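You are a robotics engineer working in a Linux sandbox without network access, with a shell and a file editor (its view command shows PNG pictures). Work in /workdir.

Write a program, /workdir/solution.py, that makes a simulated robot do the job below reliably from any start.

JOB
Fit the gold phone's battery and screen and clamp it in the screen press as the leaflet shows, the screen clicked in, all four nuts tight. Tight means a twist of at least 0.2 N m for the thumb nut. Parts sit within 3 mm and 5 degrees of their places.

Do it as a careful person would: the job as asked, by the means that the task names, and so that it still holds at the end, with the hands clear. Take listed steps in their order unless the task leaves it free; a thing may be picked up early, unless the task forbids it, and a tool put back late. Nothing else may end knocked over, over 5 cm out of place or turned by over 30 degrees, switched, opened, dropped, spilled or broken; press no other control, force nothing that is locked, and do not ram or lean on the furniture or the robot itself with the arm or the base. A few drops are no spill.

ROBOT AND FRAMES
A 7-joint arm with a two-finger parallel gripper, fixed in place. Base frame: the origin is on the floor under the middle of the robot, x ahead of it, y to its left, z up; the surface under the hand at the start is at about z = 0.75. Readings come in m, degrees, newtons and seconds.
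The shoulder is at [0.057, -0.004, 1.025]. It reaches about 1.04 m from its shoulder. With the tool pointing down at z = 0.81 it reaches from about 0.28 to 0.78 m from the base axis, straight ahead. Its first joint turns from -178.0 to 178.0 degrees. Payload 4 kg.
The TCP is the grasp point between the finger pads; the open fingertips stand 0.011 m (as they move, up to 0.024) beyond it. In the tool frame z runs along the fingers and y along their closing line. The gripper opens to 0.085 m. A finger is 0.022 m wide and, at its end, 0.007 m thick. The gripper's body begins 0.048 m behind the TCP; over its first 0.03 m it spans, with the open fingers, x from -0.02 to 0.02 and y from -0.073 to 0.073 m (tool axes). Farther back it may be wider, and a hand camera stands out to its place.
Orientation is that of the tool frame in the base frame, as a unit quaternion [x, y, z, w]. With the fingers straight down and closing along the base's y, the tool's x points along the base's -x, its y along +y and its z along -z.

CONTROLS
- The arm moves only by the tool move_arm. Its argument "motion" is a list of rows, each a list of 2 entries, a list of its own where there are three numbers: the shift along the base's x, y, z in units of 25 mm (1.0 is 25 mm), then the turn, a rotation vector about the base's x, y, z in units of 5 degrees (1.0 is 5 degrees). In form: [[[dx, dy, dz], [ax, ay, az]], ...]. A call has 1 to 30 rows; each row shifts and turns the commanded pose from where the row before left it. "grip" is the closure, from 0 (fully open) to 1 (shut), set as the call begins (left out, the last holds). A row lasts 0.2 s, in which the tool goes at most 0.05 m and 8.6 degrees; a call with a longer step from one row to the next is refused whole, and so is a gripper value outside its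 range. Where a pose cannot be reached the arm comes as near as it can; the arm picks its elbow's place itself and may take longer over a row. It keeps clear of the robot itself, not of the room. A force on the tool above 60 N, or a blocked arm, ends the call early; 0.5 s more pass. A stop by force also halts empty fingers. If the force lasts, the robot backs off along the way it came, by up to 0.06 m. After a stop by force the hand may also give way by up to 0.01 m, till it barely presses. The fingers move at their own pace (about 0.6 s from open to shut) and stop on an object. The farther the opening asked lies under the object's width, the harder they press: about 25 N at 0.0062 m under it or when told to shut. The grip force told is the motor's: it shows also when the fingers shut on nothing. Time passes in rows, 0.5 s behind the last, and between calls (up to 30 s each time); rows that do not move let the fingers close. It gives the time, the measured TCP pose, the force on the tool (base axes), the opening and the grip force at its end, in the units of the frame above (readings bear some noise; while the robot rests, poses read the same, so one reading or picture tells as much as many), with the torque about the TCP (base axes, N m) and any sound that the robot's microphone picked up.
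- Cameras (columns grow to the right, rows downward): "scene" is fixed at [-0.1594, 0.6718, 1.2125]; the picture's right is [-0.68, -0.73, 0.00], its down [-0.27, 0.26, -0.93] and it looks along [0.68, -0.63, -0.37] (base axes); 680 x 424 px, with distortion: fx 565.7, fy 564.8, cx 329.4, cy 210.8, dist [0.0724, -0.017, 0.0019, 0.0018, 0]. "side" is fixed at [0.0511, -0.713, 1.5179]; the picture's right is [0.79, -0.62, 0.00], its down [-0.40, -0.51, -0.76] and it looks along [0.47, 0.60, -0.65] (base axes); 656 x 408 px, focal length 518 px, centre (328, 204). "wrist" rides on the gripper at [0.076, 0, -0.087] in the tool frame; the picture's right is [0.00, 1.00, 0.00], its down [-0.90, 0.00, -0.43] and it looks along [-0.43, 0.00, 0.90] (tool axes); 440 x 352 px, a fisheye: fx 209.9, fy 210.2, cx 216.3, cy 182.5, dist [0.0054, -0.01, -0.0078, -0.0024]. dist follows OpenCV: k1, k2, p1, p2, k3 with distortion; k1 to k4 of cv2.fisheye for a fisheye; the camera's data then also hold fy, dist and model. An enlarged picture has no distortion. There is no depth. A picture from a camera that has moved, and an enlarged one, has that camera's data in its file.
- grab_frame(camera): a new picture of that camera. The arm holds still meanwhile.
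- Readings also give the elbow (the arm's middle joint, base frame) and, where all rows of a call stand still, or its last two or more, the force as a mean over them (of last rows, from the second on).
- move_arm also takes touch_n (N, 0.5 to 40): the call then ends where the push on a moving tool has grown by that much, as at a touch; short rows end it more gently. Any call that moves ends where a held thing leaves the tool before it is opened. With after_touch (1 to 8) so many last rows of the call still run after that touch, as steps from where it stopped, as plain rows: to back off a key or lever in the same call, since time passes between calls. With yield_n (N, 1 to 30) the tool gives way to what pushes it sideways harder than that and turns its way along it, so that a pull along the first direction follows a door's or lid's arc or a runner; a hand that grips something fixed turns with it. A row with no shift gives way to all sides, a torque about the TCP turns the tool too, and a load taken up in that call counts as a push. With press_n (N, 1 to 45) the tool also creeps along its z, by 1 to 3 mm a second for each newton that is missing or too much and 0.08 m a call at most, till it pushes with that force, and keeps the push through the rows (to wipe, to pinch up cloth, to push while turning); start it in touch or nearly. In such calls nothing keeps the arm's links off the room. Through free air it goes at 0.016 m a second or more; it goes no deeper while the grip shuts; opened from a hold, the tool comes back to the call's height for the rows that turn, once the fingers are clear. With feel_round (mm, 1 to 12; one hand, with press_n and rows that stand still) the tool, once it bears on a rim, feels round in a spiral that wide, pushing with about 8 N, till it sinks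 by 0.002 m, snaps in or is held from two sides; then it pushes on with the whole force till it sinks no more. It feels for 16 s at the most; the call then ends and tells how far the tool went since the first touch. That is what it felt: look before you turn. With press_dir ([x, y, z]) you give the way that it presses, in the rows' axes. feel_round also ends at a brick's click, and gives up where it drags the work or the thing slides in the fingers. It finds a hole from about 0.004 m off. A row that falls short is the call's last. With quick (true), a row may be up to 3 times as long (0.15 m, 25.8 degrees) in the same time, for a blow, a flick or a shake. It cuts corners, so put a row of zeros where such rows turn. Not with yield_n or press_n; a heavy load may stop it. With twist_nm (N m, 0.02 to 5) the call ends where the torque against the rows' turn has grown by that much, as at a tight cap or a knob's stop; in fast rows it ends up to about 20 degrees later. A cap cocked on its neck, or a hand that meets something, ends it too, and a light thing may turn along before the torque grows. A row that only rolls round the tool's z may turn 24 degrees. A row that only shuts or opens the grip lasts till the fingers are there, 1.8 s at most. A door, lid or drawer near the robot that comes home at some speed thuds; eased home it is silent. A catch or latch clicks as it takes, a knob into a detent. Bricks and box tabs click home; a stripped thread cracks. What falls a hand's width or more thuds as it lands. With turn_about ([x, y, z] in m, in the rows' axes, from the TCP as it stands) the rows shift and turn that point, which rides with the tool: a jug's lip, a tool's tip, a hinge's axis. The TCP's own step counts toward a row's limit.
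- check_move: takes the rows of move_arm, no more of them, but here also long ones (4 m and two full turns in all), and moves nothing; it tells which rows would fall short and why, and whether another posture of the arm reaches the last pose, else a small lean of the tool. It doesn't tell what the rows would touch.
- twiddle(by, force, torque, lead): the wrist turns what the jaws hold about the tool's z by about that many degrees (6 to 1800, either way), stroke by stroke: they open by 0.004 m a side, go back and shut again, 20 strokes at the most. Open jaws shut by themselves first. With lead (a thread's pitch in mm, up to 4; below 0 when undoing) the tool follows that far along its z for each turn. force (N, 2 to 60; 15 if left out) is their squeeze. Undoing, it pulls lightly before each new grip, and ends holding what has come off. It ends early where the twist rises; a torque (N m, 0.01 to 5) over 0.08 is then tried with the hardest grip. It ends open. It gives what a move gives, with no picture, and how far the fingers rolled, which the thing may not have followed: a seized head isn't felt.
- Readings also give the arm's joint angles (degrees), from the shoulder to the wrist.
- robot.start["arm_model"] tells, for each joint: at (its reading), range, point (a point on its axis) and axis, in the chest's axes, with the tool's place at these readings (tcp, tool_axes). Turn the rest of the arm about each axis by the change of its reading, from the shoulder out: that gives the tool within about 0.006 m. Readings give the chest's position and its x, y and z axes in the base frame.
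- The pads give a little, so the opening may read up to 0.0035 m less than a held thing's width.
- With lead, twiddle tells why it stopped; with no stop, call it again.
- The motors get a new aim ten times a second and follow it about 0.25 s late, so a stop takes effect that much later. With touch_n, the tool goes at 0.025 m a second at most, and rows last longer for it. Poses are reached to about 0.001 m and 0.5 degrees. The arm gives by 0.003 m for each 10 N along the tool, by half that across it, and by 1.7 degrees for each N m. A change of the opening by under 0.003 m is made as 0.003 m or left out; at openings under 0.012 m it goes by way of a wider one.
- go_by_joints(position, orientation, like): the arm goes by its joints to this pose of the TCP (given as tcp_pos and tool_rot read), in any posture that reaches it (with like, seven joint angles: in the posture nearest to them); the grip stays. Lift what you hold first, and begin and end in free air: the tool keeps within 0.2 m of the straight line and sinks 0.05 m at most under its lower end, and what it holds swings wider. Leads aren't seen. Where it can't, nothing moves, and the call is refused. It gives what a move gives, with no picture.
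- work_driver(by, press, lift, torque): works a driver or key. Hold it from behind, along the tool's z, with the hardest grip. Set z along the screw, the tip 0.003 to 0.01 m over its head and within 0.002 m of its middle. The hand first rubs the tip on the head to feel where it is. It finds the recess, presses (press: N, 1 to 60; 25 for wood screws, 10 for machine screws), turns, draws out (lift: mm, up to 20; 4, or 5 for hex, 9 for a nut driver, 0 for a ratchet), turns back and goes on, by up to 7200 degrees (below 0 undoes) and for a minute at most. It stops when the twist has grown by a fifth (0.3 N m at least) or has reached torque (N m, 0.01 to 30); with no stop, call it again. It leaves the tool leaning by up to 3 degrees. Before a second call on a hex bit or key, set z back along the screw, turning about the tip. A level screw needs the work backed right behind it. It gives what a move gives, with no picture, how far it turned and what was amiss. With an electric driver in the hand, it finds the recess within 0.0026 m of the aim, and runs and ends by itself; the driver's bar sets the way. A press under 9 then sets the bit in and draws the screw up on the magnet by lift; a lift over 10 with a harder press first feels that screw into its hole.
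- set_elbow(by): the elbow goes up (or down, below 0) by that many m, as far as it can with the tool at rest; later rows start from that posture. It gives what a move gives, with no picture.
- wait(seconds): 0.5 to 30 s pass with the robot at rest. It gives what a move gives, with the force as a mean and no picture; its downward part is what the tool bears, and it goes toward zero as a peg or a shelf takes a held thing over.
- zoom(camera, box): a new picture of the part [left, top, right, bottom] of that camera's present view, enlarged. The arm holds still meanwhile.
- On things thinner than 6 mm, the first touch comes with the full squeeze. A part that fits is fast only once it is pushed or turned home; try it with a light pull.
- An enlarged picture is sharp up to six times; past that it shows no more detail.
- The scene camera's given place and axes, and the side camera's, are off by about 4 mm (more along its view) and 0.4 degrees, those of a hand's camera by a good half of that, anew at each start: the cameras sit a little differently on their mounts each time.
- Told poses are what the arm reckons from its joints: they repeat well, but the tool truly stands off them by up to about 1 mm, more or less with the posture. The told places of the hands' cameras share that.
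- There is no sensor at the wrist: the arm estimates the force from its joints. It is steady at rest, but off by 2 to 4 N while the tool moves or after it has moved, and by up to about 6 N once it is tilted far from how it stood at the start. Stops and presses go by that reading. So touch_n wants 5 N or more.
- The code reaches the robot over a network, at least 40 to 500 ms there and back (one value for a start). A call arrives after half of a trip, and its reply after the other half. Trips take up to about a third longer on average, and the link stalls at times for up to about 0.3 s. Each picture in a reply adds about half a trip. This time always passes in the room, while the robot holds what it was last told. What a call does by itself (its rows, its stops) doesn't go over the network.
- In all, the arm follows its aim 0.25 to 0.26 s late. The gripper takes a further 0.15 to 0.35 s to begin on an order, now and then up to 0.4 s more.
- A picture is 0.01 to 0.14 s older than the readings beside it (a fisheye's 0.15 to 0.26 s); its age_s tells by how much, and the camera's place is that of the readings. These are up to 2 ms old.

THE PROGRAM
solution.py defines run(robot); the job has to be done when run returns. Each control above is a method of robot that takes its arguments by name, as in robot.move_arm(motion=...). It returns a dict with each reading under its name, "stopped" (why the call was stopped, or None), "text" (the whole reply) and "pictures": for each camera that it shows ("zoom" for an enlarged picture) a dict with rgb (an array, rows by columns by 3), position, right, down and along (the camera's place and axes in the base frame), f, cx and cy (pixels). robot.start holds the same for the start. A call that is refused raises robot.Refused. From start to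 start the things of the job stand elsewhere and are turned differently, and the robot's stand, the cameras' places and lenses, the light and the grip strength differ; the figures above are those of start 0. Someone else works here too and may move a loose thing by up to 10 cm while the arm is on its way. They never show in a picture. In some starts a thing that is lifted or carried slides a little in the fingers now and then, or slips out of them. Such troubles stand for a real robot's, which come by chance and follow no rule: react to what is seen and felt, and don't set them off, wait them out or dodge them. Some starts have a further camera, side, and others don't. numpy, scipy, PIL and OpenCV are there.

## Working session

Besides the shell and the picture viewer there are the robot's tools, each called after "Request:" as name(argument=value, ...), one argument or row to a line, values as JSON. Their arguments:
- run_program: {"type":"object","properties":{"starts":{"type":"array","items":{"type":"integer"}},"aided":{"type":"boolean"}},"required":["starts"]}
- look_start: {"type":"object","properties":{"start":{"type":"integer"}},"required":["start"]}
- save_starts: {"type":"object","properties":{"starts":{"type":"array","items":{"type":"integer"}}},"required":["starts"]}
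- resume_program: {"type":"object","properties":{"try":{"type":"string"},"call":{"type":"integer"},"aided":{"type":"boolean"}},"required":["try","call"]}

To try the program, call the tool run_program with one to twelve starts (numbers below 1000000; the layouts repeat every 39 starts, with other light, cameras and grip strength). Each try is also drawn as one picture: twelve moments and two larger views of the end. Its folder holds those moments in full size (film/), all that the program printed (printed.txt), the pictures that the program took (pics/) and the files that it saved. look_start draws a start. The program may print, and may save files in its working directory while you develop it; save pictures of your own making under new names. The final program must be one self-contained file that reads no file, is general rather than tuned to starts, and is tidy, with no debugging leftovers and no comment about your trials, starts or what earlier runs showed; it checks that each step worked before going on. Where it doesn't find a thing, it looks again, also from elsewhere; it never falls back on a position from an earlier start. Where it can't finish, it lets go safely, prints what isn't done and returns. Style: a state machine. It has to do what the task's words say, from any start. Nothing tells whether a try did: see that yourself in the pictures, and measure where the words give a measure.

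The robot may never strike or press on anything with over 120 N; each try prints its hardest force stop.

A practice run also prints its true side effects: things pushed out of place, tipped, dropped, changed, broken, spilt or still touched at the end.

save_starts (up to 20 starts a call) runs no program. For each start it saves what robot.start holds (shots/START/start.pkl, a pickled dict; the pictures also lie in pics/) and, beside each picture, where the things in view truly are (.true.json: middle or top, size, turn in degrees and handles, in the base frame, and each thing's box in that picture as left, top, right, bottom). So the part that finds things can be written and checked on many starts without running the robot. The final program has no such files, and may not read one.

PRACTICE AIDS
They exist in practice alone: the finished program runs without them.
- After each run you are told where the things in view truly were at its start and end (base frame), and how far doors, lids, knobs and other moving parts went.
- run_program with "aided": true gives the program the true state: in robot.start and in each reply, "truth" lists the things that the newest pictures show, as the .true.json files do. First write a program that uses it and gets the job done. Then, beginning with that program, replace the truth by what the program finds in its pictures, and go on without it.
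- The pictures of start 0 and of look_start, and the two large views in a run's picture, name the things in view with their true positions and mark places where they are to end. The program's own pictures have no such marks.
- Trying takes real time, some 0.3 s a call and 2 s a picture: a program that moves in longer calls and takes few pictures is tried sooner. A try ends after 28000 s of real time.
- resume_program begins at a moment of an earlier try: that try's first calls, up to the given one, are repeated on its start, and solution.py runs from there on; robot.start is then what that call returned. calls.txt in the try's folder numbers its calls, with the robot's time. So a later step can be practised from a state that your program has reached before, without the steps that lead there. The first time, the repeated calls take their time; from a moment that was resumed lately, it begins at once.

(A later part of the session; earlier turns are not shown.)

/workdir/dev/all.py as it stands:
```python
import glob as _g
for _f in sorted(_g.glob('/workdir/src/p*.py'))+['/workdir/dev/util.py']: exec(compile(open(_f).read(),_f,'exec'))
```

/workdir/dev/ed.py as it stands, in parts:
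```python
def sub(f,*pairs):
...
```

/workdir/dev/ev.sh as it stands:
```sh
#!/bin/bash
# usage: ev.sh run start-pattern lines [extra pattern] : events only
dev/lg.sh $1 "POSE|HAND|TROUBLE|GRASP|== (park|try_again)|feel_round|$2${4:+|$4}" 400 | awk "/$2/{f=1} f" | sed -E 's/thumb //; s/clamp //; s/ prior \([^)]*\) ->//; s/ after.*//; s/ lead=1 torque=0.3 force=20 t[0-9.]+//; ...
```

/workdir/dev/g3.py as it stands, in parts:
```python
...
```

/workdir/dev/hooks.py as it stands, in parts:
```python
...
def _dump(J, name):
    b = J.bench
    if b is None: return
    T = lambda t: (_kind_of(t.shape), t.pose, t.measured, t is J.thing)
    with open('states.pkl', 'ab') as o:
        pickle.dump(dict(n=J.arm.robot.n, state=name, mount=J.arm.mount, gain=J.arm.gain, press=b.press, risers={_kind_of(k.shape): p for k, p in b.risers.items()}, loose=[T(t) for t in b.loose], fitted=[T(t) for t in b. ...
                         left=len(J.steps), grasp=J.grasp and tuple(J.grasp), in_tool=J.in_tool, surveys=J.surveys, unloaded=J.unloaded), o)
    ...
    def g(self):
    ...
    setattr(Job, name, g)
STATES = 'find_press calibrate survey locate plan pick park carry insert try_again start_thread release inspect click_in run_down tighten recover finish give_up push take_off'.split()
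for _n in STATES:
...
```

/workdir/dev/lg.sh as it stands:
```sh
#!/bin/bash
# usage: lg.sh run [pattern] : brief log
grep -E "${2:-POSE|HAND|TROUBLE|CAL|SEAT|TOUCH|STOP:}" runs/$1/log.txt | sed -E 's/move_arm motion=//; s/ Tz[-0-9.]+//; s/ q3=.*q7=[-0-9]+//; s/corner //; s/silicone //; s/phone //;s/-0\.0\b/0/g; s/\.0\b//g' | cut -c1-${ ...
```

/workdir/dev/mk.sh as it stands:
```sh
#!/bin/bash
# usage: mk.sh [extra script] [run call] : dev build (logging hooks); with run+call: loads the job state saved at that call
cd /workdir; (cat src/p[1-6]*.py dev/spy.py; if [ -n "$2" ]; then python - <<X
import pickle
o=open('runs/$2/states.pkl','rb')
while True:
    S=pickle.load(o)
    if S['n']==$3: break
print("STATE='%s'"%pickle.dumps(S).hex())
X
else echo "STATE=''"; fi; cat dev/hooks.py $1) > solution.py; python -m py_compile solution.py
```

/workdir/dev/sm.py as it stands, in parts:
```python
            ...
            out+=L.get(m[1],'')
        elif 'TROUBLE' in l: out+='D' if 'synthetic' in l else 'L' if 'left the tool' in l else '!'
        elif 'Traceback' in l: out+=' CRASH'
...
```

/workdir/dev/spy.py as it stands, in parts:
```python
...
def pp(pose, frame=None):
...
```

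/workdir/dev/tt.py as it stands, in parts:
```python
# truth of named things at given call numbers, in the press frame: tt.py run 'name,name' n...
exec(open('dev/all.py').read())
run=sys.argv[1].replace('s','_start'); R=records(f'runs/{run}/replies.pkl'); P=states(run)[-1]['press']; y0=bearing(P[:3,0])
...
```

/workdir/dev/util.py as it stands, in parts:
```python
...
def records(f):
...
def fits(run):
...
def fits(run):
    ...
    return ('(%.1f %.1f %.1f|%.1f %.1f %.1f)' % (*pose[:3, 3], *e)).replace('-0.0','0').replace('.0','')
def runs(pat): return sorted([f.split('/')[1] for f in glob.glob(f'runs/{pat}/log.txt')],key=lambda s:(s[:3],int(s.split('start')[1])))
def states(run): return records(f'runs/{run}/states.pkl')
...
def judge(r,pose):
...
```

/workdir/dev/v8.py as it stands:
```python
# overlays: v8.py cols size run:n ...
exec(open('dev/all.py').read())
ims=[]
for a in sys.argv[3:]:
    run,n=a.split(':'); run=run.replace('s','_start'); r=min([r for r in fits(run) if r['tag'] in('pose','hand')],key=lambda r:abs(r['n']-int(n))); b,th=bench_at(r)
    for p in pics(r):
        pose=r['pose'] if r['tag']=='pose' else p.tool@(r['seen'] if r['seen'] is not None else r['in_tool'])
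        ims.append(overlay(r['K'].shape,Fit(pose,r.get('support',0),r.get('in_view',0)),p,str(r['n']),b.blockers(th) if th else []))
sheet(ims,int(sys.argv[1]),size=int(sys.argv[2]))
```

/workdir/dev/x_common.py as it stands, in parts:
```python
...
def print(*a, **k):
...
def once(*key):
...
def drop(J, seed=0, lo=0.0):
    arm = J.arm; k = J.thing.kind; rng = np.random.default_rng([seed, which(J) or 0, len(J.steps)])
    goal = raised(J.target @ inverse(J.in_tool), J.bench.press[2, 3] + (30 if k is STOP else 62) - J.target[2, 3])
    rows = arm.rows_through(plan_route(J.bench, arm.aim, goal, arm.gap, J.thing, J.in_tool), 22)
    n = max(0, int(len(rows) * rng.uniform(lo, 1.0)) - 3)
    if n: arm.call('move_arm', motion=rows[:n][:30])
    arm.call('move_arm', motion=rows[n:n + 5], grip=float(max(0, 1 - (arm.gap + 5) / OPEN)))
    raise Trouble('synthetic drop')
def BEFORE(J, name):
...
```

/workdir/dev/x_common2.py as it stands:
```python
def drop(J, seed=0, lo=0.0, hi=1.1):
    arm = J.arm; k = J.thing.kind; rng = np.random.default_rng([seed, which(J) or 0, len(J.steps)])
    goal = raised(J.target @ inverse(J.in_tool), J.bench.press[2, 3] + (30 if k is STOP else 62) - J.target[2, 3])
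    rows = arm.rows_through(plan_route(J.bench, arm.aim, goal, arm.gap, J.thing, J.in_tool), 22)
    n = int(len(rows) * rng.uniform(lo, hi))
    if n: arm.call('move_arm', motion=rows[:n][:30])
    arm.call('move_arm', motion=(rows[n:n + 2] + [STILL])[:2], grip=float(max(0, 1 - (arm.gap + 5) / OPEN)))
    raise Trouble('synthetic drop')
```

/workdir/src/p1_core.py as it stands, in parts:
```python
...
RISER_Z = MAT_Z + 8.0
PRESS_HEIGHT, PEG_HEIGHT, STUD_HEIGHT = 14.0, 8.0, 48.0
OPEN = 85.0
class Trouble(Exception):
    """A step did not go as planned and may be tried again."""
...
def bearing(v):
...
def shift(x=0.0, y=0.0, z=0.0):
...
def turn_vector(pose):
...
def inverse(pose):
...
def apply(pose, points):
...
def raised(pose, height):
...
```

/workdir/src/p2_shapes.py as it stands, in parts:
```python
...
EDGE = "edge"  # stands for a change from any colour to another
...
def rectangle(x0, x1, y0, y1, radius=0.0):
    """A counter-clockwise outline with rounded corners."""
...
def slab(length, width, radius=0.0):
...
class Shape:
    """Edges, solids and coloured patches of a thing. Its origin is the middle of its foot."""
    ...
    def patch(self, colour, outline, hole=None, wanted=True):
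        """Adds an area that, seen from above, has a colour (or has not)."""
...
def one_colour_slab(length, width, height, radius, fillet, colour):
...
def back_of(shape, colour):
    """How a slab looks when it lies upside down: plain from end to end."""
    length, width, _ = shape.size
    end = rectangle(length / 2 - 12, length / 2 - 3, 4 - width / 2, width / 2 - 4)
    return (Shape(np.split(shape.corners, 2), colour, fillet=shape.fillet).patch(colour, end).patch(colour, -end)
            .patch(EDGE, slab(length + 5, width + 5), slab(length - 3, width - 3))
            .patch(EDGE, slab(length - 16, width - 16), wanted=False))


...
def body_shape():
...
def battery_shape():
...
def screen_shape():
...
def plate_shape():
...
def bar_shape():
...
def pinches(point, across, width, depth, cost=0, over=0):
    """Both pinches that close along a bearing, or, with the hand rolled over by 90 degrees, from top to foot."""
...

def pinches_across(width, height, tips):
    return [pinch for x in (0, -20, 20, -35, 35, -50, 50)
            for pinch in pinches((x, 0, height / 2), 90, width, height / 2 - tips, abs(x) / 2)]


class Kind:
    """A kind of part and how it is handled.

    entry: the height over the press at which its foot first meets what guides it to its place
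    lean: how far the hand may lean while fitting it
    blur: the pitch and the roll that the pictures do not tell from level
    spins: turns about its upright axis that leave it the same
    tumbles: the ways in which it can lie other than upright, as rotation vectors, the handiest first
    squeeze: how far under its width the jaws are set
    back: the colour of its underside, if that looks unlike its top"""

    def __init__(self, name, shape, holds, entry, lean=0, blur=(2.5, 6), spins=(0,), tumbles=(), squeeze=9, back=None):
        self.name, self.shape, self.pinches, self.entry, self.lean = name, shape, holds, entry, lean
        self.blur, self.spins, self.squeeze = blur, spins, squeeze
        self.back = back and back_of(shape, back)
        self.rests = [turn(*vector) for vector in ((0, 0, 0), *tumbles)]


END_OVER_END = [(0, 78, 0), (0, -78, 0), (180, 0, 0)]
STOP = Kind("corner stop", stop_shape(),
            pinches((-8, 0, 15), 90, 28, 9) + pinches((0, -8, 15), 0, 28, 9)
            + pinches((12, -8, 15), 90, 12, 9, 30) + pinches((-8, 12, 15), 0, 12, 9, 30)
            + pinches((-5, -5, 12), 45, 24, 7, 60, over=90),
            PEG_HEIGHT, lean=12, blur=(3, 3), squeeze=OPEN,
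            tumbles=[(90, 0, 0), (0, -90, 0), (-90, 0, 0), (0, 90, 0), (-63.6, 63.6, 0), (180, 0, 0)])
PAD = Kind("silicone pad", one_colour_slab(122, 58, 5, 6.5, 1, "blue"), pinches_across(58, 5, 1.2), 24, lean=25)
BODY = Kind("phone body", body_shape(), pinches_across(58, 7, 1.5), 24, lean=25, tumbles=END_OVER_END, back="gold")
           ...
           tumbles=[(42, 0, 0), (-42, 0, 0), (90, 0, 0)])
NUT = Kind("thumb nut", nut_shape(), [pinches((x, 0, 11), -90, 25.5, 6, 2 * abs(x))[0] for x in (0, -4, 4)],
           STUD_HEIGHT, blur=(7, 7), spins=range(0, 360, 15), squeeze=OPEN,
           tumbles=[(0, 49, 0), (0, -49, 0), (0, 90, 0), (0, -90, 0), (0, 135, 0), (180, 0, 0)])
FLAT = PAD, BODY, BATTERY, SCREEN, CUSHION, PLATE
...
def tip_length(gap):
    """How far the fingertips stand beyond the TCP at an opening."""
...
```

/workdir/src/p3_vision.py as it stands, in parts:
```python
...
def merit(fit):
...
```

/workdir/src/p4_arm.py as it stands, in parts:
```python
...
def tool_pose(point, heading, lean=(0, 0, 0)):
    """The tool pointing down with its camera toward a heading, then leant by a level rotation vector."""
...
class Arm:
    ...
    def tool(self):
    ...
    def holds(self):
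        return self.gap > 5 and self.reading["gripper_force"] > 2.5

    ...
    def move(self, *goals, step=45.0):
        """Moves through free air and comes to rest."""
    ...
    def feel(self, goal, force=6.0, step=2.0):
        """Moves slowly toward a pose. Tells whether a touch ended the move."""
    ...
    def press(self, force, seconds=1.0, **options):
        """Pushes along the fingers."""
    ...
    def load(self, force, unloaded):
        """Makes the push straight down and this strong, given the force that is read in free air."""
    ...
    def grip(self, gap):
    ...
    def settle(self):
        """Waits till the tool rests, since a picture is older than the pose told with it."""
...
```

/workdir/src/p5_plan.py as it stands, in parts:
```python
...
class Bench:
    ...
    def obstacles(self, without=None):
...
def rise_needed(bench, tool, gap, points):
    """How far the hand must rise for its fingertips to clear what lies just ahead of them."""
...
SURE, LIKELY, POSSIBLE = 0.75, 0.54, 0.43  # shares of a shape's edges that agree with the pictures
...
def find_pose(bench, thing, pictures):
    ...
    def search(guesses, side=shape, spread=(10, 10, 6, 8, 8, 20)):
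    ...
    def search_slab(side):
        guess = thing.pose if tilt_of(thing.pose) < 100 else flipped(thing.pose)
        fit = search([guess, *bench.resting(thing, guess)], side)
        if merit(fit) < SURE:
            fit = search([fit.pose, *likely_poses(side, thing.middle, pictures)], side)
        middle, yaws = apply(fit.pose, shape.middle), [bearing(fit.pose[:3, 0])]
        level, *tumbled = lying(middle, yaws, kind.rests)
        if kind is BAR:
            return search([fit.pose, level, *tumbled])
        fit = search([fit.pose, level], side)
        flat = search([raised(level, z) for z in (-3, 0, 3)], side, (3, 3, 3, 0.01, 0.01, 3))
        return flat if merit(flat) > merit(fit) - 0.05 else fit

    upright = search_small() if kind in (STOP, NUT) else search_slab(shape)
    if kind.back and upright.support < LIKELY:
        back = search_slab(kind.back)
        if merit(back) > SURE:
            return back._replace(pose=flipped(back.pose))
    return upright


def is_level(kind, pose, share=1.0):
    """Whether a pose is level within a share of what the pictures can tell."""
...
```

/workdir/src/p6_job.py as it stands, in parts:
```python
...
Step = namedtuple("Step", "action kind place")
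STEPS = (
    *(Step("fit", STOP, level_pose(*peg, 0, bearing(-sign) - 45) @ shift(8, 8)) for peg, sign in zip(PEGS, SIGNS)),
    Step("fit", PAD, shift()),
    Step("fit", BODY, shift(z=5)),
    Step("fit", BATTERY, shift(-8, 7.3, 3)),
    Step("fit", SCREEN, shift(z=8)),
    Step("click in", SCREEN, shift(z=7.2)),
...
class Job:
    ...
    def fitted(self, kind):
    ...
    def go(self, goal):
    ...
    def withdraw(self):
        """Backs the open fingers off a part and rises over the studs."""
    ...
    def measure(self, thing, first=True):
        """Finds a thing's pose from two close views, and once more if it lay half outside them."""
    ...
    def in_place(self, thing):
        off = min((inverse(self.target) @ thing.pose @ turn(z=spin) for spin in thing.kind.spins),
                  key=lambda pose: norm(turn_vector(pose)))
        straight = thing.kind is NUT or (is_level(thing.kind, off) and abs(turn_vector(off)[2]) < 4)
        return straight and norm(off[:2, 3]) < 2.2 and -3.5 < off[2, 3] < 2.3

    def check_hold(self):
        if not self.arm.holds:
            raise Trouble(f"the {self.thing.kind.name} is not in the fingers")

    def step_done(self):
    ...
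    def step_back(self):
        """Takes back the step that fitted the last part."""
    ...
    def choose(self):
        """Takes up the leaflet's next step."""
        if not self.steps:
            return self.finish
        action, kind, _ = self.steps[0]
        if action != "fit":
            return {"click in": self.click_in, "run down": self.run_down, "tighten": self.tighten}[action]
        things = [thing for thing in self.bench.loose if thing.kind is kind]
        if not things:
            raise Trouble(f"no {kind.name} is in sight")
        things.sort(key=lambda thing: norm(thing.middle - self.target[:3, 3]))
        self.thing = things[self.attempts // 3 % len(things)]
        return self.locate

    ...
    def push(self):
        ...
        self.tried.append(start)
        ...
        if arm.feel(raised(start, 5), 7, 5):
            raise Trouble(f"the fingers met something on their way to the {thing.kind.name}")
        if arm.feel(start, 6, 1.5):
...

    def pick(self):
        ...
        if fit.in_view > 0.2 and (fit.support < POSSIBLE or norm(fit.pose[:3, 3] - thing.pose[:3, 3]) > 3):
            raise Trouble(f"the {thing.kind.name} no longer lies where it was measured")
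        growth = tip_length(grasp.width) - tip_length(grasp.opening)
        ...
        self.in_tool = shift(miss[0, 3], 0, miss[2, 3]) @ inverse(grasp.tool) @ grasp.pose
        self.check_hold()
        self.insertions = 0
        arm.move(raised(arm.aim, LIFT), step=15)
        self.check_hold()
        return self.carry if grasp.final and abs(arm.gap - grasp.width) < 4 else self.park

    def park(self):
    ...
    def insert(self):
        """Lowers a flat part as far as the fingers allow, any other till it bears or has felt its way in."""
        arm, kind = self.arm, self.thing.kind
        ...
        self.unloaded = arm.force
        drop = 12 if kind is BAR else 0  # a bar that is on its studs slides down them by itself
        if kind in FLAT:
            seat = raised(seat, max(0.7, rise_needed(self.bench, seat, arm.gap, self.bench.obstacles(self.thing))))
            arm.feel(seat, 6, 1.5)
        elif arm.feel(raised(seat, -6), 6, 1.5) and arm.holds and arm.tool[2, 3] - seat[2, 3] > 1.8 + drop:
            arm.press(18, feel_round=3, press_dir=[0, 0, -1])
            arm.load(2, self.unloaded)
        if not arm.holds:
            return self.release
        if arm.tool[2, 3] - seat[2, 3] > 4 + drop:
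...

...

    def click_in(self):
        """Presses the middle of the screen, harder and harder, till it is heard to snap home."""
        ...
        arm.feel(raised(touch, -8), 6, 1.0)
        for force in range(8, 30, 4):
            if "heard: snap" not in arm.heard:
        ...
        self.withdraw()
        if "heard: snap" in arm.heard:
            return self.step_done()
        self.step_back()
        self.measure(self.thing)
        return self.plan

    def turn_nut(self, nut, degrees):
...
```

View /workdir/pics/a.png

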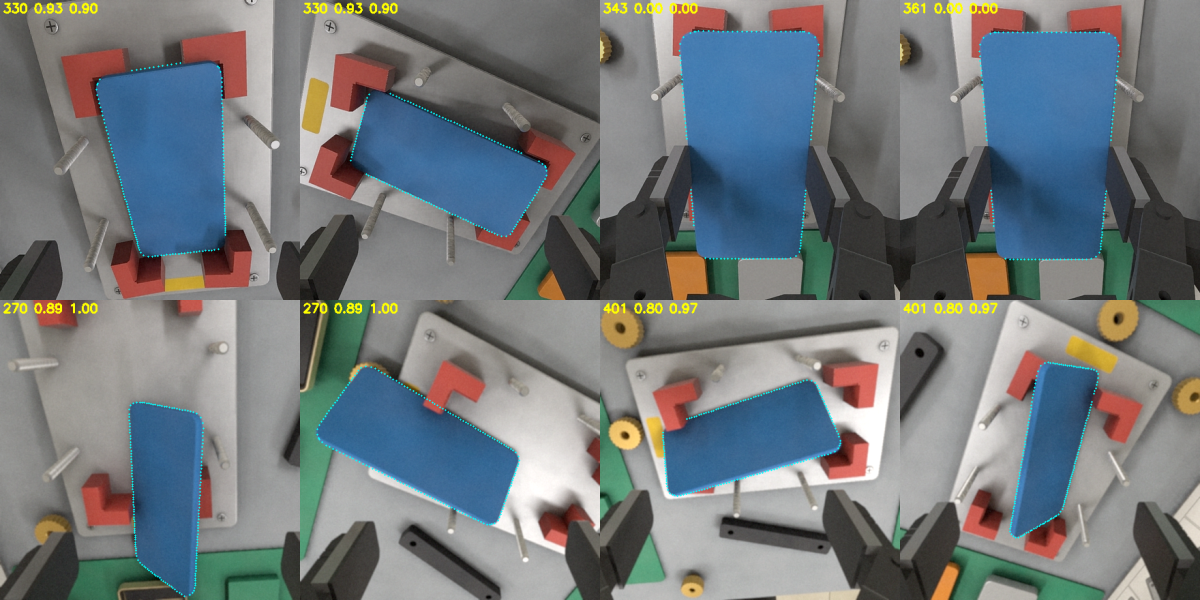

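```bash
cd /workdir && export OMP_NUM_THREADS=1; cat > dev/pf.py <<'X'
# pick outcomes: pf.py 'run*'...
import re,sys,glob,collections
C=collections.defaultdict(collections.Counter)
for pat in sys.argv[1:]:
  for f in sorted(glob.glob(f'runs/{pat}/log.txt')):
    L=open(f).read().split('\n'); pose=g=''
    for i,l in enumerate(L):
        if 'POSE' in l: pose=l.split('->')[1].split(')')[0]+')'
        if 'GRASP' in l and L[i-1].startswith('== plan'): g=l[8:].rsplit(' ',1)[0]
        if l.startswith('== pick'):
            k=l.split('[')[0].split()[-1]; out='ok'; last=''
            for m in L[i+1:]:
                if 'grip=' in m: last=m
                if 'TROUBLE' in m: out='ok' if 'synthetic' in m else m.split('in ',1)[1].split()[0]+':'+('left' if 'left the' in m else 'empty' if 'not in the f' in m else 'met' if 'met some' in m else 'moved' if 'no longer' in m else m[-25:]); break
                if m.startswith(('== insp','== insert')): break
            C[k][out]+=1
            if out.split(':')[-1] in('empty','met'): print(f.split('/')[1].replace('_start','s'),l.split('#')[1],k,out.split(':')[1],re.sub(r'\.\d','',pose+g),re.sub(r'\.\d','',' '.join(re.findall(r'F\[.*?\]| g[\d.]+',last))) if 'empty' in out else '')
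for k,c in C.items(): print(k,dict(c))
X
python dev/pf.py '019*' '020*' '022*' | cut -c1-150
```

```text
019s1 915 battery empty  (11 -8 14|-3 13 87)(-2 0 24|-0 6 180) w34/48 c85  F[2, 0, 3]  g30
019s1 935 battery empty  (12 2 4|-13 21 80)(-30 0 25|-0 24 180) w34/48 c128  F[3, 1, 3]  g30
019s10 760 pad empty  (113 41 15|-7 12 -0)(-0 -0 20|0 0 0) w58/72 c20 F F[2, -1, 4]  g49
019s10 973 battery empty  (163 -56 -6|-13 -6 -2)(-0 -1 19|0 6 -90) w68/82 c46 F F[-0, -1, 0]  g64
019s10 994 battery empty  (182 -56 -3|-14 1 1)(0 0 17|0 0 -90) w68/82 c39 F F[0, -2, 0]  g64
019s10 1057 battery empty  (218 -56 -4|-14 1 0)(-0 0 17|0 0 -90) w68/82 c33 F F[0, -1, 0]  g64
019s10 1078 battery empty  (208 -56 -4|-15 1 1)(0 -0 17|0 0 -90) w68/82 c39 F F[-0, -1, 0]  g64
019s3 844 battery empty  (-3 44 -0|-14 -0 -0)(-34 -0 26|0 -42 -0) w34/48 c274 S F[2, 1, 3]  g37
019s3 1695 bar empty  (-0 71 15|70 21 49)(-66 2 28|6 18 180) w19/73 c265  F[1, 2, 1]  g0
019s8 540 plate empty  (0 -0 22|-10 -0 0)(0 0 22|-0 0 180) w58/72 c20 F F[-4, -0, 1]  g50
019s9 499 plate empty  (0 -0 23|-10 -0 0)(0 0 22|-0 0 180) w58/72 c19 F F[-3, -0, 1]  g50
020s12 286 pad empty  (44 10 21|5 -17 3)(20 0 21|0 0 -0) w58/72 c80  F[-0, -0, 5]  g49
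020s18 471 battery empty  (-6 8 9|-0 0 0)(0 -0 18|0 0 -90) w68/75 c86 F F[0, -0, 2]  g65
020s3 71 stop empty  (-35 105 -14|-0 -0 -149)(0 -8 29|0 0 -90) w28/42 c8 F F[1, 0, 0]  g0
022s10 349 pad empty  (122 44 13|-7 11 -2)(-0 -0 20|-0 0 0) w58/72 c23 F F[2, 0, 2]  g49
022s10 573 battery empty  (22 -4 9|0 -0 -3)(12 0 27|0 36 0) w34/48 c228 S F[8, -1, -1]  g36
022s10 624 battery empty  (-29 120 -9|0 0 -29)(-0 0 17|0 0 -90) w68/82 c29 F F[-0, -0, 8]  g64
022s10 646 battery empty  (-30 119 -8|0 -0 -29)(-0 0 17|0 0 -90) w68/82 c32 F F[0, -0, 4]  g64
022s10 666 battery empty  (-29 119 -9|5 -1 -30)(-0 -3 19|0 12 -90) w68/82 c50 F F[0, -1, 0]  g70
022s10 687 battery empty  (-26 121 -8|-2 -3 -40)(-0 0 17|0 0 -90) w68/82 c35 F F[0, 0, 5]  g64
022s11 459 battery empty  (-12 8 6|-0 0 -0)(10 0 27|-0 -30 180) w34/48 c253 S F[1, 0, 1]  g38
022s11 483 battery empty  (-13 3 9|-0 0 -4)(-0 -4 21|0 18 -90) w68/75 c190 S F[0, 1, 1]  g68
022s12 386 battery empty  (-8 6 8|0 4 0)(-22 0 26|-0 6 180) w34/41 c145 S F[0, 0, 1]  g29
022s19 268 pad empty  (-3 -0 12|0 12 0)(0 0 20|-0 0 180) w58/72 c21 F F[0, 1, 8]  g49
022s19 289 pad empty  (-4 1 12|-1 11 0)(-0 -0 20|0 0 -0) w58/72 c23 F F[-0, -0, 3]  g49
022s19 310 pad empty  (-4 -1 13|1 11 -0)(0 -0 20|-0 0 180) w58/72 c19 F F[-0, 2, 6]  g49
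022s3 1030 bar empty  (6 4 28|0 -0 87)(-58 -0 32|-0 24 180) w18/71 c229  F[0, -0, 1]  g0
022s3 1098 bar empty  (7 2 29|-0 0 -92)(2 0 33|-0 -6 180) w18/55 c240  F[1, -0, 4]  g0
022s3 1119 bar empty  (10 -7 29|-0 0 -90)(-2 -0 33|0 -6 -0) w18/55 c242  F[0, -1, 5]  g0
022s3 1176 bar empty  (8 -10 29|-1 0 -90)(-54 0 34|-0 12 180) w18/71 c223  F[0, 1, 1]  g0
022s6 466 battery empty  (-8 7 8|0 4 -0)(-22 0 26|-0 6 180) w34/41 c154 S F[-2, 0, 4]  g30
stop {'ok': 231, 'pick:left': 2, 'carry:left': 4, 'pick:empty': 1}
pad {'ok': 58, 'pick:empty': 6, 'carry:sits badly in the fingers': 2, 'carry:left': 3}
body {'ok': 49, 'park:left': 1, 'pick:left': 1, 'carry:left': 1}
battery {'ok': 62, 'pick:empty': 16, 'pick:left': 4, 'carry:left': 1, 'park:empty': 1}
screen {'ok': 39, 'carry:left': 1}
cushion {'ok': 25, 'carry:sits badly in the fingers': 1}
plate {'ok': 26, 'pick:empty': 2}
bar {'ok': 70, 'pick:left': 3, 'pick:empty': 5, 'park:left': 1}
nut {'ok': 87, 'pick:left': 4, 'carry:left': 3}
```

```bash
cd /workdir && export OMP_NUM_THREADS=1; cat > dev/v13.py <<'X'
# rejected or wrong pose fits as logged
exec(open('dev/all.py').read())
for run in runs(sys.argv[1]):
    for r in fits(run):
        if r['tag']!='pose': continue
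        d,dt,t=judge(r,r['pose']); dp=judge(r,r['prior']); ok=r['support']>=LIKELY and r['in_view']>=.3
        if not ok or d>4 or dt>(8 if r['kind']=='NUT' else 5): print(f"{run.replace('_start','s')}:{r['n']} {r['kind']} {'WRONG' if ok else 'rej'} {r['support']:.2f}/{r['in_view']:.1f} d{d:.0f} dt{dt:.0f} prior{dp[0]:.0f}",dp[2] and (dp[2]['tilt'],apply(inverse(r['press']),np.array(dp[2]['centre'])*1000).round().astype(int).tolist()))
X
python dev/v13.py '022*'; dev/ev.sh 022_start10 'POSE battery' 14 'grip=0.6' | tail -8;  python - <<'X'
exec(open('dev/all.py').read())
for run in runs('019*')+runs('020*')+runs('022*'):
    S=states(run); F=fits(run); R=None
    for s in S:
        if s['state']=='release' and s['left']==len(STEPS)-6:
            R=R or records(f'runs/{run}/replies.pkl')
            body=[p for k,p,*_ in s['fitted'] if k=='BODY'][0]
            f=[r for r in F if r['tag']=='pose' and r['n']>s['n']][0]
            L=[l for l in open(f'runs/{run}/log.txt') if l.startswith(f"#{s['n']} ")][0]; xyz=np.array(L.split('(')[1].split('|')[0].split(),float)
            print(run[2:3]+'s'+run[9:],'body',(inverse(s['press'])@body)[:2,3].round(1),'tool',xyz,'->',pp(f['pose'],s['press']))
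X
```

```text
022s3:410 BATTERY rej 0.32/0.5 d74 dt180 prior92 (180, [6, 111, -12])
022s3:886 BAR WRONG 0.84/0.9 d2 dt14 prior18 (0, [27, -1, 34])
022s3:1247 BAR rej 0.41/0.8 d34 dt82 prior29 (180, [27, 1, 34])
022s10:598 BATTERY WRONG 0.75/1.0 d1 dt6 prior5 (0, [21, -10, 11])
022s10:666 BATTERY WRONG 0.80/1.0 d1 dt6 prior5 (0, [-29, 120, -8])
022s11:174 STOP rej 0.02/1.0 d71 dt90 prior75 (0, [95, 114, -2])
022s11:565 BATTERY WRONG 0.59/0.4 d999 dt0 prior999 None
022s11:573 BATTERY WRONG 0.83/0.8 d999 dt0 prior999 None
022s11:1220 NUT rej 0.27/0.9 d41 dt32 prior75 (90, [122, -13, -2])
022s11:1256 NUT rej 0.31/1.0 d45 dt27 prior59 (90, [122, -13, -2])
022s11:1389 NUT WRONG 0.76/1.0 d1 dt10 prior1 (0, [59, 121, -6])
022s11:1534 NUT rej 0.19/1.0 d95 dt153 prior82 (0, [13, 98, -6])
022s11:1654 NUT rej 0.38/0.6 d18 dt167 prior51 (0, [28, 49, 53])
022s12:566 BAR rej 0.35/0.4 d229 dt25 prior235 (2, [-378, -86, -6])
022s12:660 BAR WRONG 0.84/0.9 d2 dt13 prior2 (0, [29, -1, 34])
022s12:860 NUT rej 0.11/0.6 d21 dt128 prior55 (0, [60, 159, -6])
022s13:498 BAR rej 0.36/1.0 d236 dt64 prior245 (3, [-311, -122, -5])
022s15:223 STOP rej 0.04/0.8 d89 dt91 prior78 (0, [-61, -27, 12])
#583 1 grip=0.65 (35.7 -9.5 35|-0.7 36.2 -2.8) F[8.5,-1.1,-1.2] g36.9/20.3  
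!! TROUBLE in pick the battery is not in the fingers
  POSE battery (20.9 -10.1 9.5|5.9 -1.7 -0.9) 0.75 0.96
  GRASP (-12.8 0 27.3|0 -36 0) w34/48 c231 S
#608 1 grip=0.65 (7.9 -9.7 31.3|-0.1 -36 -0.9) F[-1.3,-2.1,0.7] g36.9/20.2  
== park fit battery [6]
  HAND battery (-0.3 0 1.1|0 -8.1 0)
  POSE battery (-29.5 120.3 -9.1|0 0 -29.8) 0.72 1.00
9s2 body [-0.2  0.2] tool [-8.   8.6 28.7] -> (-8.7 7.5 8.7|-0.9 3.2 0.2)
9s3 body [ 0.  -0.7] tool [-7.8  6.  28.3] -> (-7.7 7.3 9.3|-4.4 2.8 0.3)
9s5 body [ 0.6 -0. ] tool [-7.2  9.5 28.8] -> (-7.7 7.5 7.6|-1 2.8 -0.2)
9s7 body [ 0.3 -0.5] tool [-7.5  7.9 29.2] -> (-7.9 7.4 8|-0.3 3.3 0)
9s8 body [ 0.3 -0.2] tool [-7.8  7.8 28.7] -> (-8 7 8.6|-5 0.5 0.6)
9s9 body [ 0.5 -0.3] tool [-7.4  6.1 28.1] -> (-9 7.2 7.8|-4.5 1.7 0.6)
9s13 body [ 0.2 -0.1] tool [-8.5  8.3 29. ] -> (-7.4 7.1 8.9|0.5 -0.1 -0.1)
9s14 body [ 0.5 -0.4] tool [-7.3  7.8 28.5] -> (-7.6 6.5 9.4|0 3.3 1.8)
0s16 body [0.9 0.2] tool [-7.2  8.9 29. ] -> (-8 8.5 10.9|177.7 0 0.2)
0s18 body [-0.  -0.3] tool [-8.1  8.9 28.4] -> (-8 7.1 13.2|175.7 -0.2 -0.1)
2s3 body [-0.  -0.1] tool [-8.2  6.3 27.2] -> (-8.2 6.7 7.3|1.3 2.7 -0.1)
2s4 body [ 0.9 -0.4] tool [-6.7  7.6 28.4] -> (-7.4 6.9 8.2|-3 0.1 0.2)
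2s6 body [-0.5  0.4] tool [-8.4  7.3 27.1] -> (-8.7 7 8.4|0.8 4 -0.3)
2s11 body [ 0.5 -0.5] tool [-7.6  5.9 27.8] -> (-9.4 7 8.8|0 0 0.4)
2s12 body [ 0.  -0.3] tool [-8.3  9.5 28.4] -> (-8.4 6.7 8.6|0.4 4.1 0.2)
2s13 body [-0.1  0.3] tool [-8.   9.  28.4] -> (-8.5 6.7 8.3|0 0 0.4)
2s15 body [-0.8  0.3] tool [-9.4  9.1 28.2] -> (-8.9 7.6 8.3|2.9 3.4 0.8)
2s16 body [-0.9  0.2] tool [-9.   9.5 29. ] -> (-9.1 7.3 7.4|3 2.6 0.6)
2s17 body [-0.5 -0. ] tool [-8.4  8.  28.5] -> (-8.9 8.2 6.8|0 0 0)
2s19 body [ 0.  -0.2] tool [-7.9  7.8 29.2] -> (-7.9 7.5 7.6|0 0 -0.4)
```

```bash
cd /workdir && export OMP_NUM_THREADS=1; dev/ev.sh 022_start11 'POSE battery' 28 | tail -19; rm -f pics/a.png; python dev/v8.py 4 300 022s11:565 022s11:573 022s3:886 022s12:660; for r in runs/022*/log.txt runs/019*/log.txt; do awk '/== click_in/{f=1} f&&/touch_n/{print; exit}' $r | sed -E 's/.*\(([^|]*)\|.*F(\[[^]]*\]).*/\1/' | awk '{printf "%s ", $3}'; done
```

```text
  HAND battery (0 -0.8 0|0 0 0)
!! TROUBLE in park the battery is not in the fingers
  POSE battery (-0.5 121.2 -13.5|0 0 -0.9) 0.89 1.00
  GRASP (0 0 17.6|0 0 -90) w68/82 c34 F
!! TROUBLE in carry synthetic drop
  POSE battery (-8 7.2 13.4|176.4 0.1 0.1) 0.82 1.00
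  GRASP (0 6.5 -16.7|180 -24 90) w68/82 c462 
== park fit battery [6]
  HAND battery (0 0.4 2.7|5.1 0 0)
  POSE battery (4.1 73.6 1.2|0.1 -23.3 -59.8) 0.59 0.45
  POSE battery (-15.4 120.5 -10.8|-180 0 -149.7) 0.83 0.79
  GRASP (0 12.4 -16.5|180 54 -90) w68/82 c290 S
== park fit battery [6]
  HAND battery (0 -0.9 0|0 0 0)
  POSE battery (46.9 134.8 -13.2|0 0 89.5) 0.87 1.00
  GRASP (0 0 17.6|0 0 -90) w68/82 c36 F
  HAND battery (0.1 0.3 0|0 0 0.1)
  POSE battery (-9.4 7 8.8|0 0 0.4) 0.80 1.00
  POSE screen (-205.2 147.2 -2.5|0 0 0) 0.90 1.00
39.2 38.6 38.5 38.0 39.0 38.7 38.6 38.7 38.3 38.8 39.5 38.3 38.5 38.6 38.7 38.7 38.9 
```

View /workdir/pics/a.png

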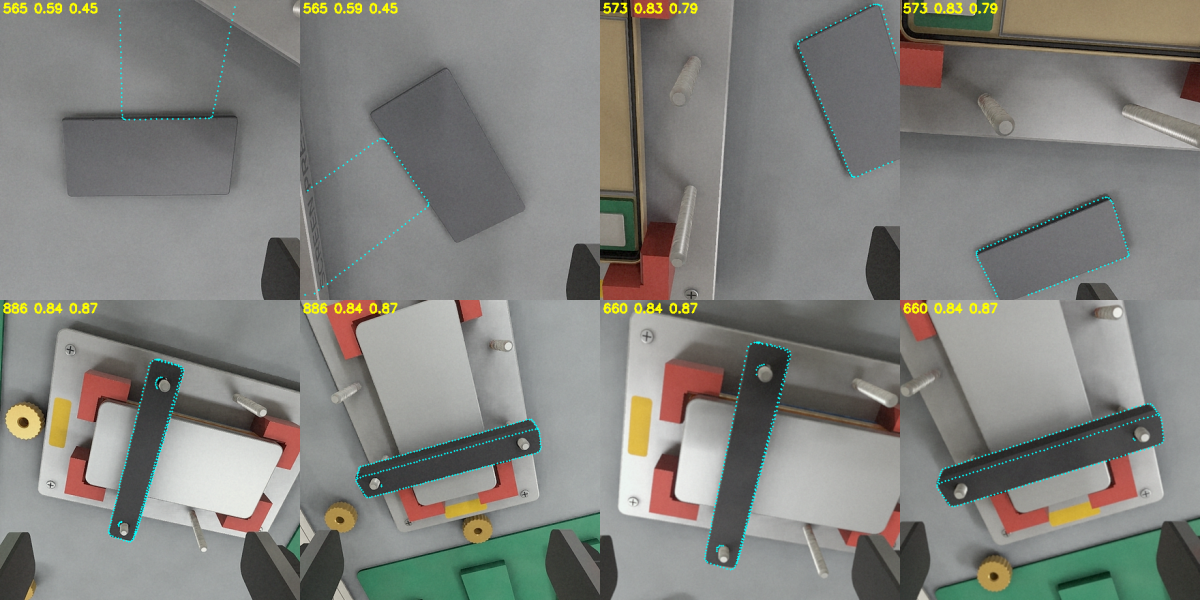

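```bash
cd /workdir && export OMP_NUM_THREADS=1; python - <<'X'
exec(open('dev/ed.py').read())
sub('p2',
('    end = rectangle(length / 2 - 12','            .patch(EDGE, slab(length + 5'),
'''    end = rectangle(length / 2 - 7, length / 2 - 2, 4 - width / 2, width / 2 - 4)
    return (Shape(np.split(shape.corners, 2), colour, fillet=shape.fillet)
            .patch(colour, end).patch(colour, -end).patch(colour, slab(length - 30, width - 12))
''',
('def pinches_across(','class Kind'),
'''def slab_pinches(width, height, tips, cost=0):
    """Pinches across a slab with the tips at a height, and from face to face for when it stands on an edge."""
    ways = [(width, height / 2 - tips, cost, 0), *((height, min(0, 14 - width / 2), 60, over) for over in (90, -90))]
    return [pinch for x in (0, -20, 20, -35, 35, -50, 50) for held, depth, price, over in ways
            for pinch in pinches((x, 0, height / 2), 90, held, depth, price + abs(x) / 2, over)]


''',
('END_OVER_END = ','STOP = Kind'),
'''ON_EDGE = [(42, 0, 0), (-42, 0, 0), (90, 0, 0)]
END_OVER_END = [(42, 0, 0), (-42, 0, 0), (0, 78, 0), (0, -78, 0), (180, 0, 0)]
SIDE_OVER_SIDE = [(42, 0, 0), (-42, 0, 0), (78, 0, 0), (-78, 0, 0), (180, 0, 0)]
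''',
('PAD = Kind(','NUT = Kind'),
'''PAD = Kind("silicone pad", one_colour_slab(122, 58, 5, 6.5, 1, "blue"), slab_pinches(58, 5, -1),
           STOP_HEIGHT, lean=25, tumbles=ON_EDGE)
BODY = Kind("phone body", body_shape(), slab_pinches(58, 7, 0.5),
            STOP_HEIGHT, lean=25, tumbles=END_OVER_END, back="gold")
BATTERY = Kind("battery", battery_shape(), pinches((0, 0, 2), 0, 68, 1.5) + slab_pinches(34, 4, 0, cost=10),
               13, lean=12, blur=(4, 7), squeeze=4, tumbles=SIDE_OVER_SIDE, back="slate")
SCREEN = Kind("screen", screen_shape(), slab_pinches(55, 2, -2),
              STOP_HEIGHT, lean=10, squeeze=3, tumbles=END_OVER_END, back="white")
CUSHION = Kind("cushion", one_colour_slab(122, 58, 6, 6.5, 1, "orange"), slab_pinches(58, 6, 0),
               STOP_HEIGHT, lean=25, tumbles=ON_EDGE)
PLATE = Kind("pressure plate", plate_shape(), slab_pinches(58, 9, 1.5), STOP_HEIGHT, lean=25, tumbles=ON_EDGE)
BAR = Kind("clamp bar", bar_shape(), slab_pinches(18, 12, 3),
           STUD_HEIGHT, lean=12, blur=(2.5, 4), spins=(0, 180), squeeze=OPEN, tumbles=ON_EDGE)
''',
'PRESS_HEIGHT, PEG_HEIGHT, STUD_HEIGHT = 14.0, 8.0, 48.0','PRESS_HEIGHT, PEG_HEIGHT, STOP_HEIGHT, STUD_HEIGHT = 14.0, 8.0, 24.0, 48.0',
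('        if kind is BAR:\n            return search([fit.pose, level','        flat = search('),
'''        fit = search([fit.pose, level, *(tumbled if kind is BAR else [])], side)
''',
'if kind.back and upright.support < LIKELY:','if kind.back and merit(upright) < SURE:',
'''    Step("fit", SCREEN, shift(z=8)),''','''    Step("seat", BATTERY, shift(-8, 7.3, 1)),
    Step("fit", SCREEN, shift(z=8)),''',
'''            return {"click in": self.click_in, "run down": self.run_down, "tighten": self.tighten}[action]''',
'''            return getattr(self, action.replace(" ", "_"))''',
'''(is_level(thing.kind, off) and abs(turn_vector(off)[2]) < 4)''','''(is_level(thing.kind, off, 1.5 if thing.kind is BATTERY else 1.0)
                                         and abs(turn_vector(off)[2]) < 4)''',
'''        self.check_hold()
        self.insertions = 0
''','''        self.check_hold()
        if thing.kind in FLAT and np.abs(arm.gap - np.r_[thing.shape.size, grasp.width]).min() > 2:
            self.in_tool = None
            raise Trouble(f"the fingers have shut on more than the {thing.kind.name}")
        self.insertions = 0
''',
'return self.gap > 5 and','return self.gap > 1 and',
('        drop = 12 if kind is BAR','        if not arm.holds:\n            return self.release'),
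'''        drop = 12 if kind is BAR else 0  # a bar that is on its studs slides down them by itself
        if kind in FLAT:
            seat = raised(seat, max(0.7, rise_needed(self.bench, seat, arm.gap, self.bench.obstacles(self.thing))))
        arm.feel(seat if kind in FLAT else raised(seat, -6), 6, 1.5)
        caught = arm.holds and arm.tool[2, 3] - seat[2, 3] > (4 if kind in FLAT else 1.8 + drop)
        if caught and kind not in (BATTERY, SCREEN) and (kind not in FLAT or self.insertions):
            arm.press(12 if kind in FLAT else 18, feel_round=3, press_dir=[0, 0, -1])
            arm.load(2, self.unloaded)
''',
('    def click_in(self):','        for force in range(8, 30, 4):'),
'''    def touch_top(self):
        """Sets the fingertips on the middle of the newest part. Gives how far it stands over its final place."""
        arm = self.arm
        touch = tool_pose(apply(self.target, (0, 0, self.steps[0].kind.shape.height + tip_length(24))),
                          bearing(-self.bench.press[:3, 1]))
        arm.grip(24)
        self.go(raised(touch, 50))
        arm.move(raised(touch, 7), step=15)
        arm.settle()
        self.unloaded = arm.force
        arm.feel(raised(touch, -7), 6, 1.0)
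        return arm.tool[2, 3] - touch[2, 3]

    def refit(self):
        self.step_back()
        self.measure(self.thing)
        return self.plan

    def seat(self):
        """Feels whether the battery lies down in its bay."""
        seated = self.touch_top() < 1.6
        self.withdraw()
        return self.step_done() if seated else self.refit

    def click_in(self):
        """Presses the middle of the screen, harder and harder, till it is heard to snap home."""
        arm = self.arm
        self.touch_top()
''',
'''        if "heard: snap" in arm.heard:
            return self.step_done()
        self.step_back()
        self.measure(self.thing)
        return self.plan
''','''        return self.step_done() if "heard: snap" in arm.heard else self.refit
''',
'"""Lowers a flat part as far as the fingers allow, any other till it bears or has felt its way in."""','"""Lowers a flat part as far as the fingers allow, any other till it bears. If caught, it feels its way in."""')
X
python dev/names.py; sed -i "s/push take_off'/push take_off seat refit'/" dev/hooks.py; sed -i 's/J.steps=list(STEPS\[len(STEPS)-S\[.left.\]:\])/J.steps=list(STEPS[len(STEPS)-S["left"]-(S["left"]>=len(STEPS)-7 and not S.get("v2")):])/' dev/util.py; sed -i 's/pickle.dump(dict(n=J.arm.robot.n, state=name,/pickle.dump(dict(v2=1, n=J.arm.robot.n, state=name,/' dev/hooks.py; grep -h -o 'heard: [a-z ]*' runs/022*/log.txt | sort | uniq -c; python dev/g3.py 022_start1 270 330 401 | cut -c1-200; timeout 400 python dev/v9.py '022*' BAR,BATTERY | cut -c1-130
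```

```text
undefined ['refusal', 'trouble']
unused ['click_in', '_', '__init__', 'tighten', 'run_down'] []
long [(1050, 121), (1425, 122), (1671, 122)]
     10 heard: snap
      1 heard: thud
022s1 270 e pad (60.4 11.8 22|-44.7 1.3 174.1) (119.7 26.7 47.5|-50.7 23.2 -32.9) w5 c257  park (210 151.7 8.4|-42 0 180) push (60.2 50.8 61.8|0 0 -90)[  0. -20.] 1.2s
022s1 330 e pad (10.3 3.5 22.2|-42.6 1.7 -171.2) (-33.2 20.4 45.8|52.2 21.4 -148) w5 c278  park (313.3 105 8.4|-42 0 -90) push (87 22.3 49.1|0 0 -75)[-19.  -5.] 1.9s
022s1 401 e pad (16.8 0.4 22.5|-49.5 -0.3 -168.2) (-37.9 13.8 55|43 17.7 -152.1) w5 c243  park (313.3 105 8.4|-42 0 -90) push (-17 32.7 63.8|0 0 -45)[ 14. -14.] 1.9s
Counter({'ok': 123, 'WRONG': 2, 'absent': 2, 'MISS': 1}) mean 1.1s max 4s
022s3:1247 BAR MISS 0.41/0.8 (was 0.41) d34 dt82 prior29 true t180 [27.  1. 34.]
022s11:565 BATTERY WRONG 0.88/1.0 (was 0.59) d999 dt0 prior999 true tNone None
022s11:573 BATTERY WRONG 0.83/0.8 (was 0.83) d999 dt0 prior999 true tNone None
```

```bash
cd /workdir && python - <<'X'
exec(open('dev/ed.py').read())
sub('p6','''            return getattr(self, action.replace(" ", "_"))''','''            return {"seat": self.seat, "click in": self.click_in,
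                    "run down": self.run_down, "tighten": self.tighten}[action]''')
X
sed -i 's/\[seed, which(J) or 0, len(J.steps)\]/[seed, int(J.arm.robot.start["tcp_pos"][0] * 1e4), len(J.steps)]/' dev/x_common2.py
cat > dev/x4.py <<'X'
CAP = 2600
def TRIAL(J, name, w):
    k = J.thing and J.thing.kind
    if name == 'carry' and (k is not STOP or len(J.fitted(STOP)) == 3) and once('drop', len(J.steps)): drop(J, 7, 0.7, 1.1)
    if name == 'run_down':
        if len(J.fitted(NUT)) > 1: print('far enough'); raise SystemExit
        return J.step_done
X
cat dev/x_common.py dev/x_common2.py dev/x4.py > /tmp/x.py; dev/mk.sh /tmp/x.py
```

```text
(no output)
```

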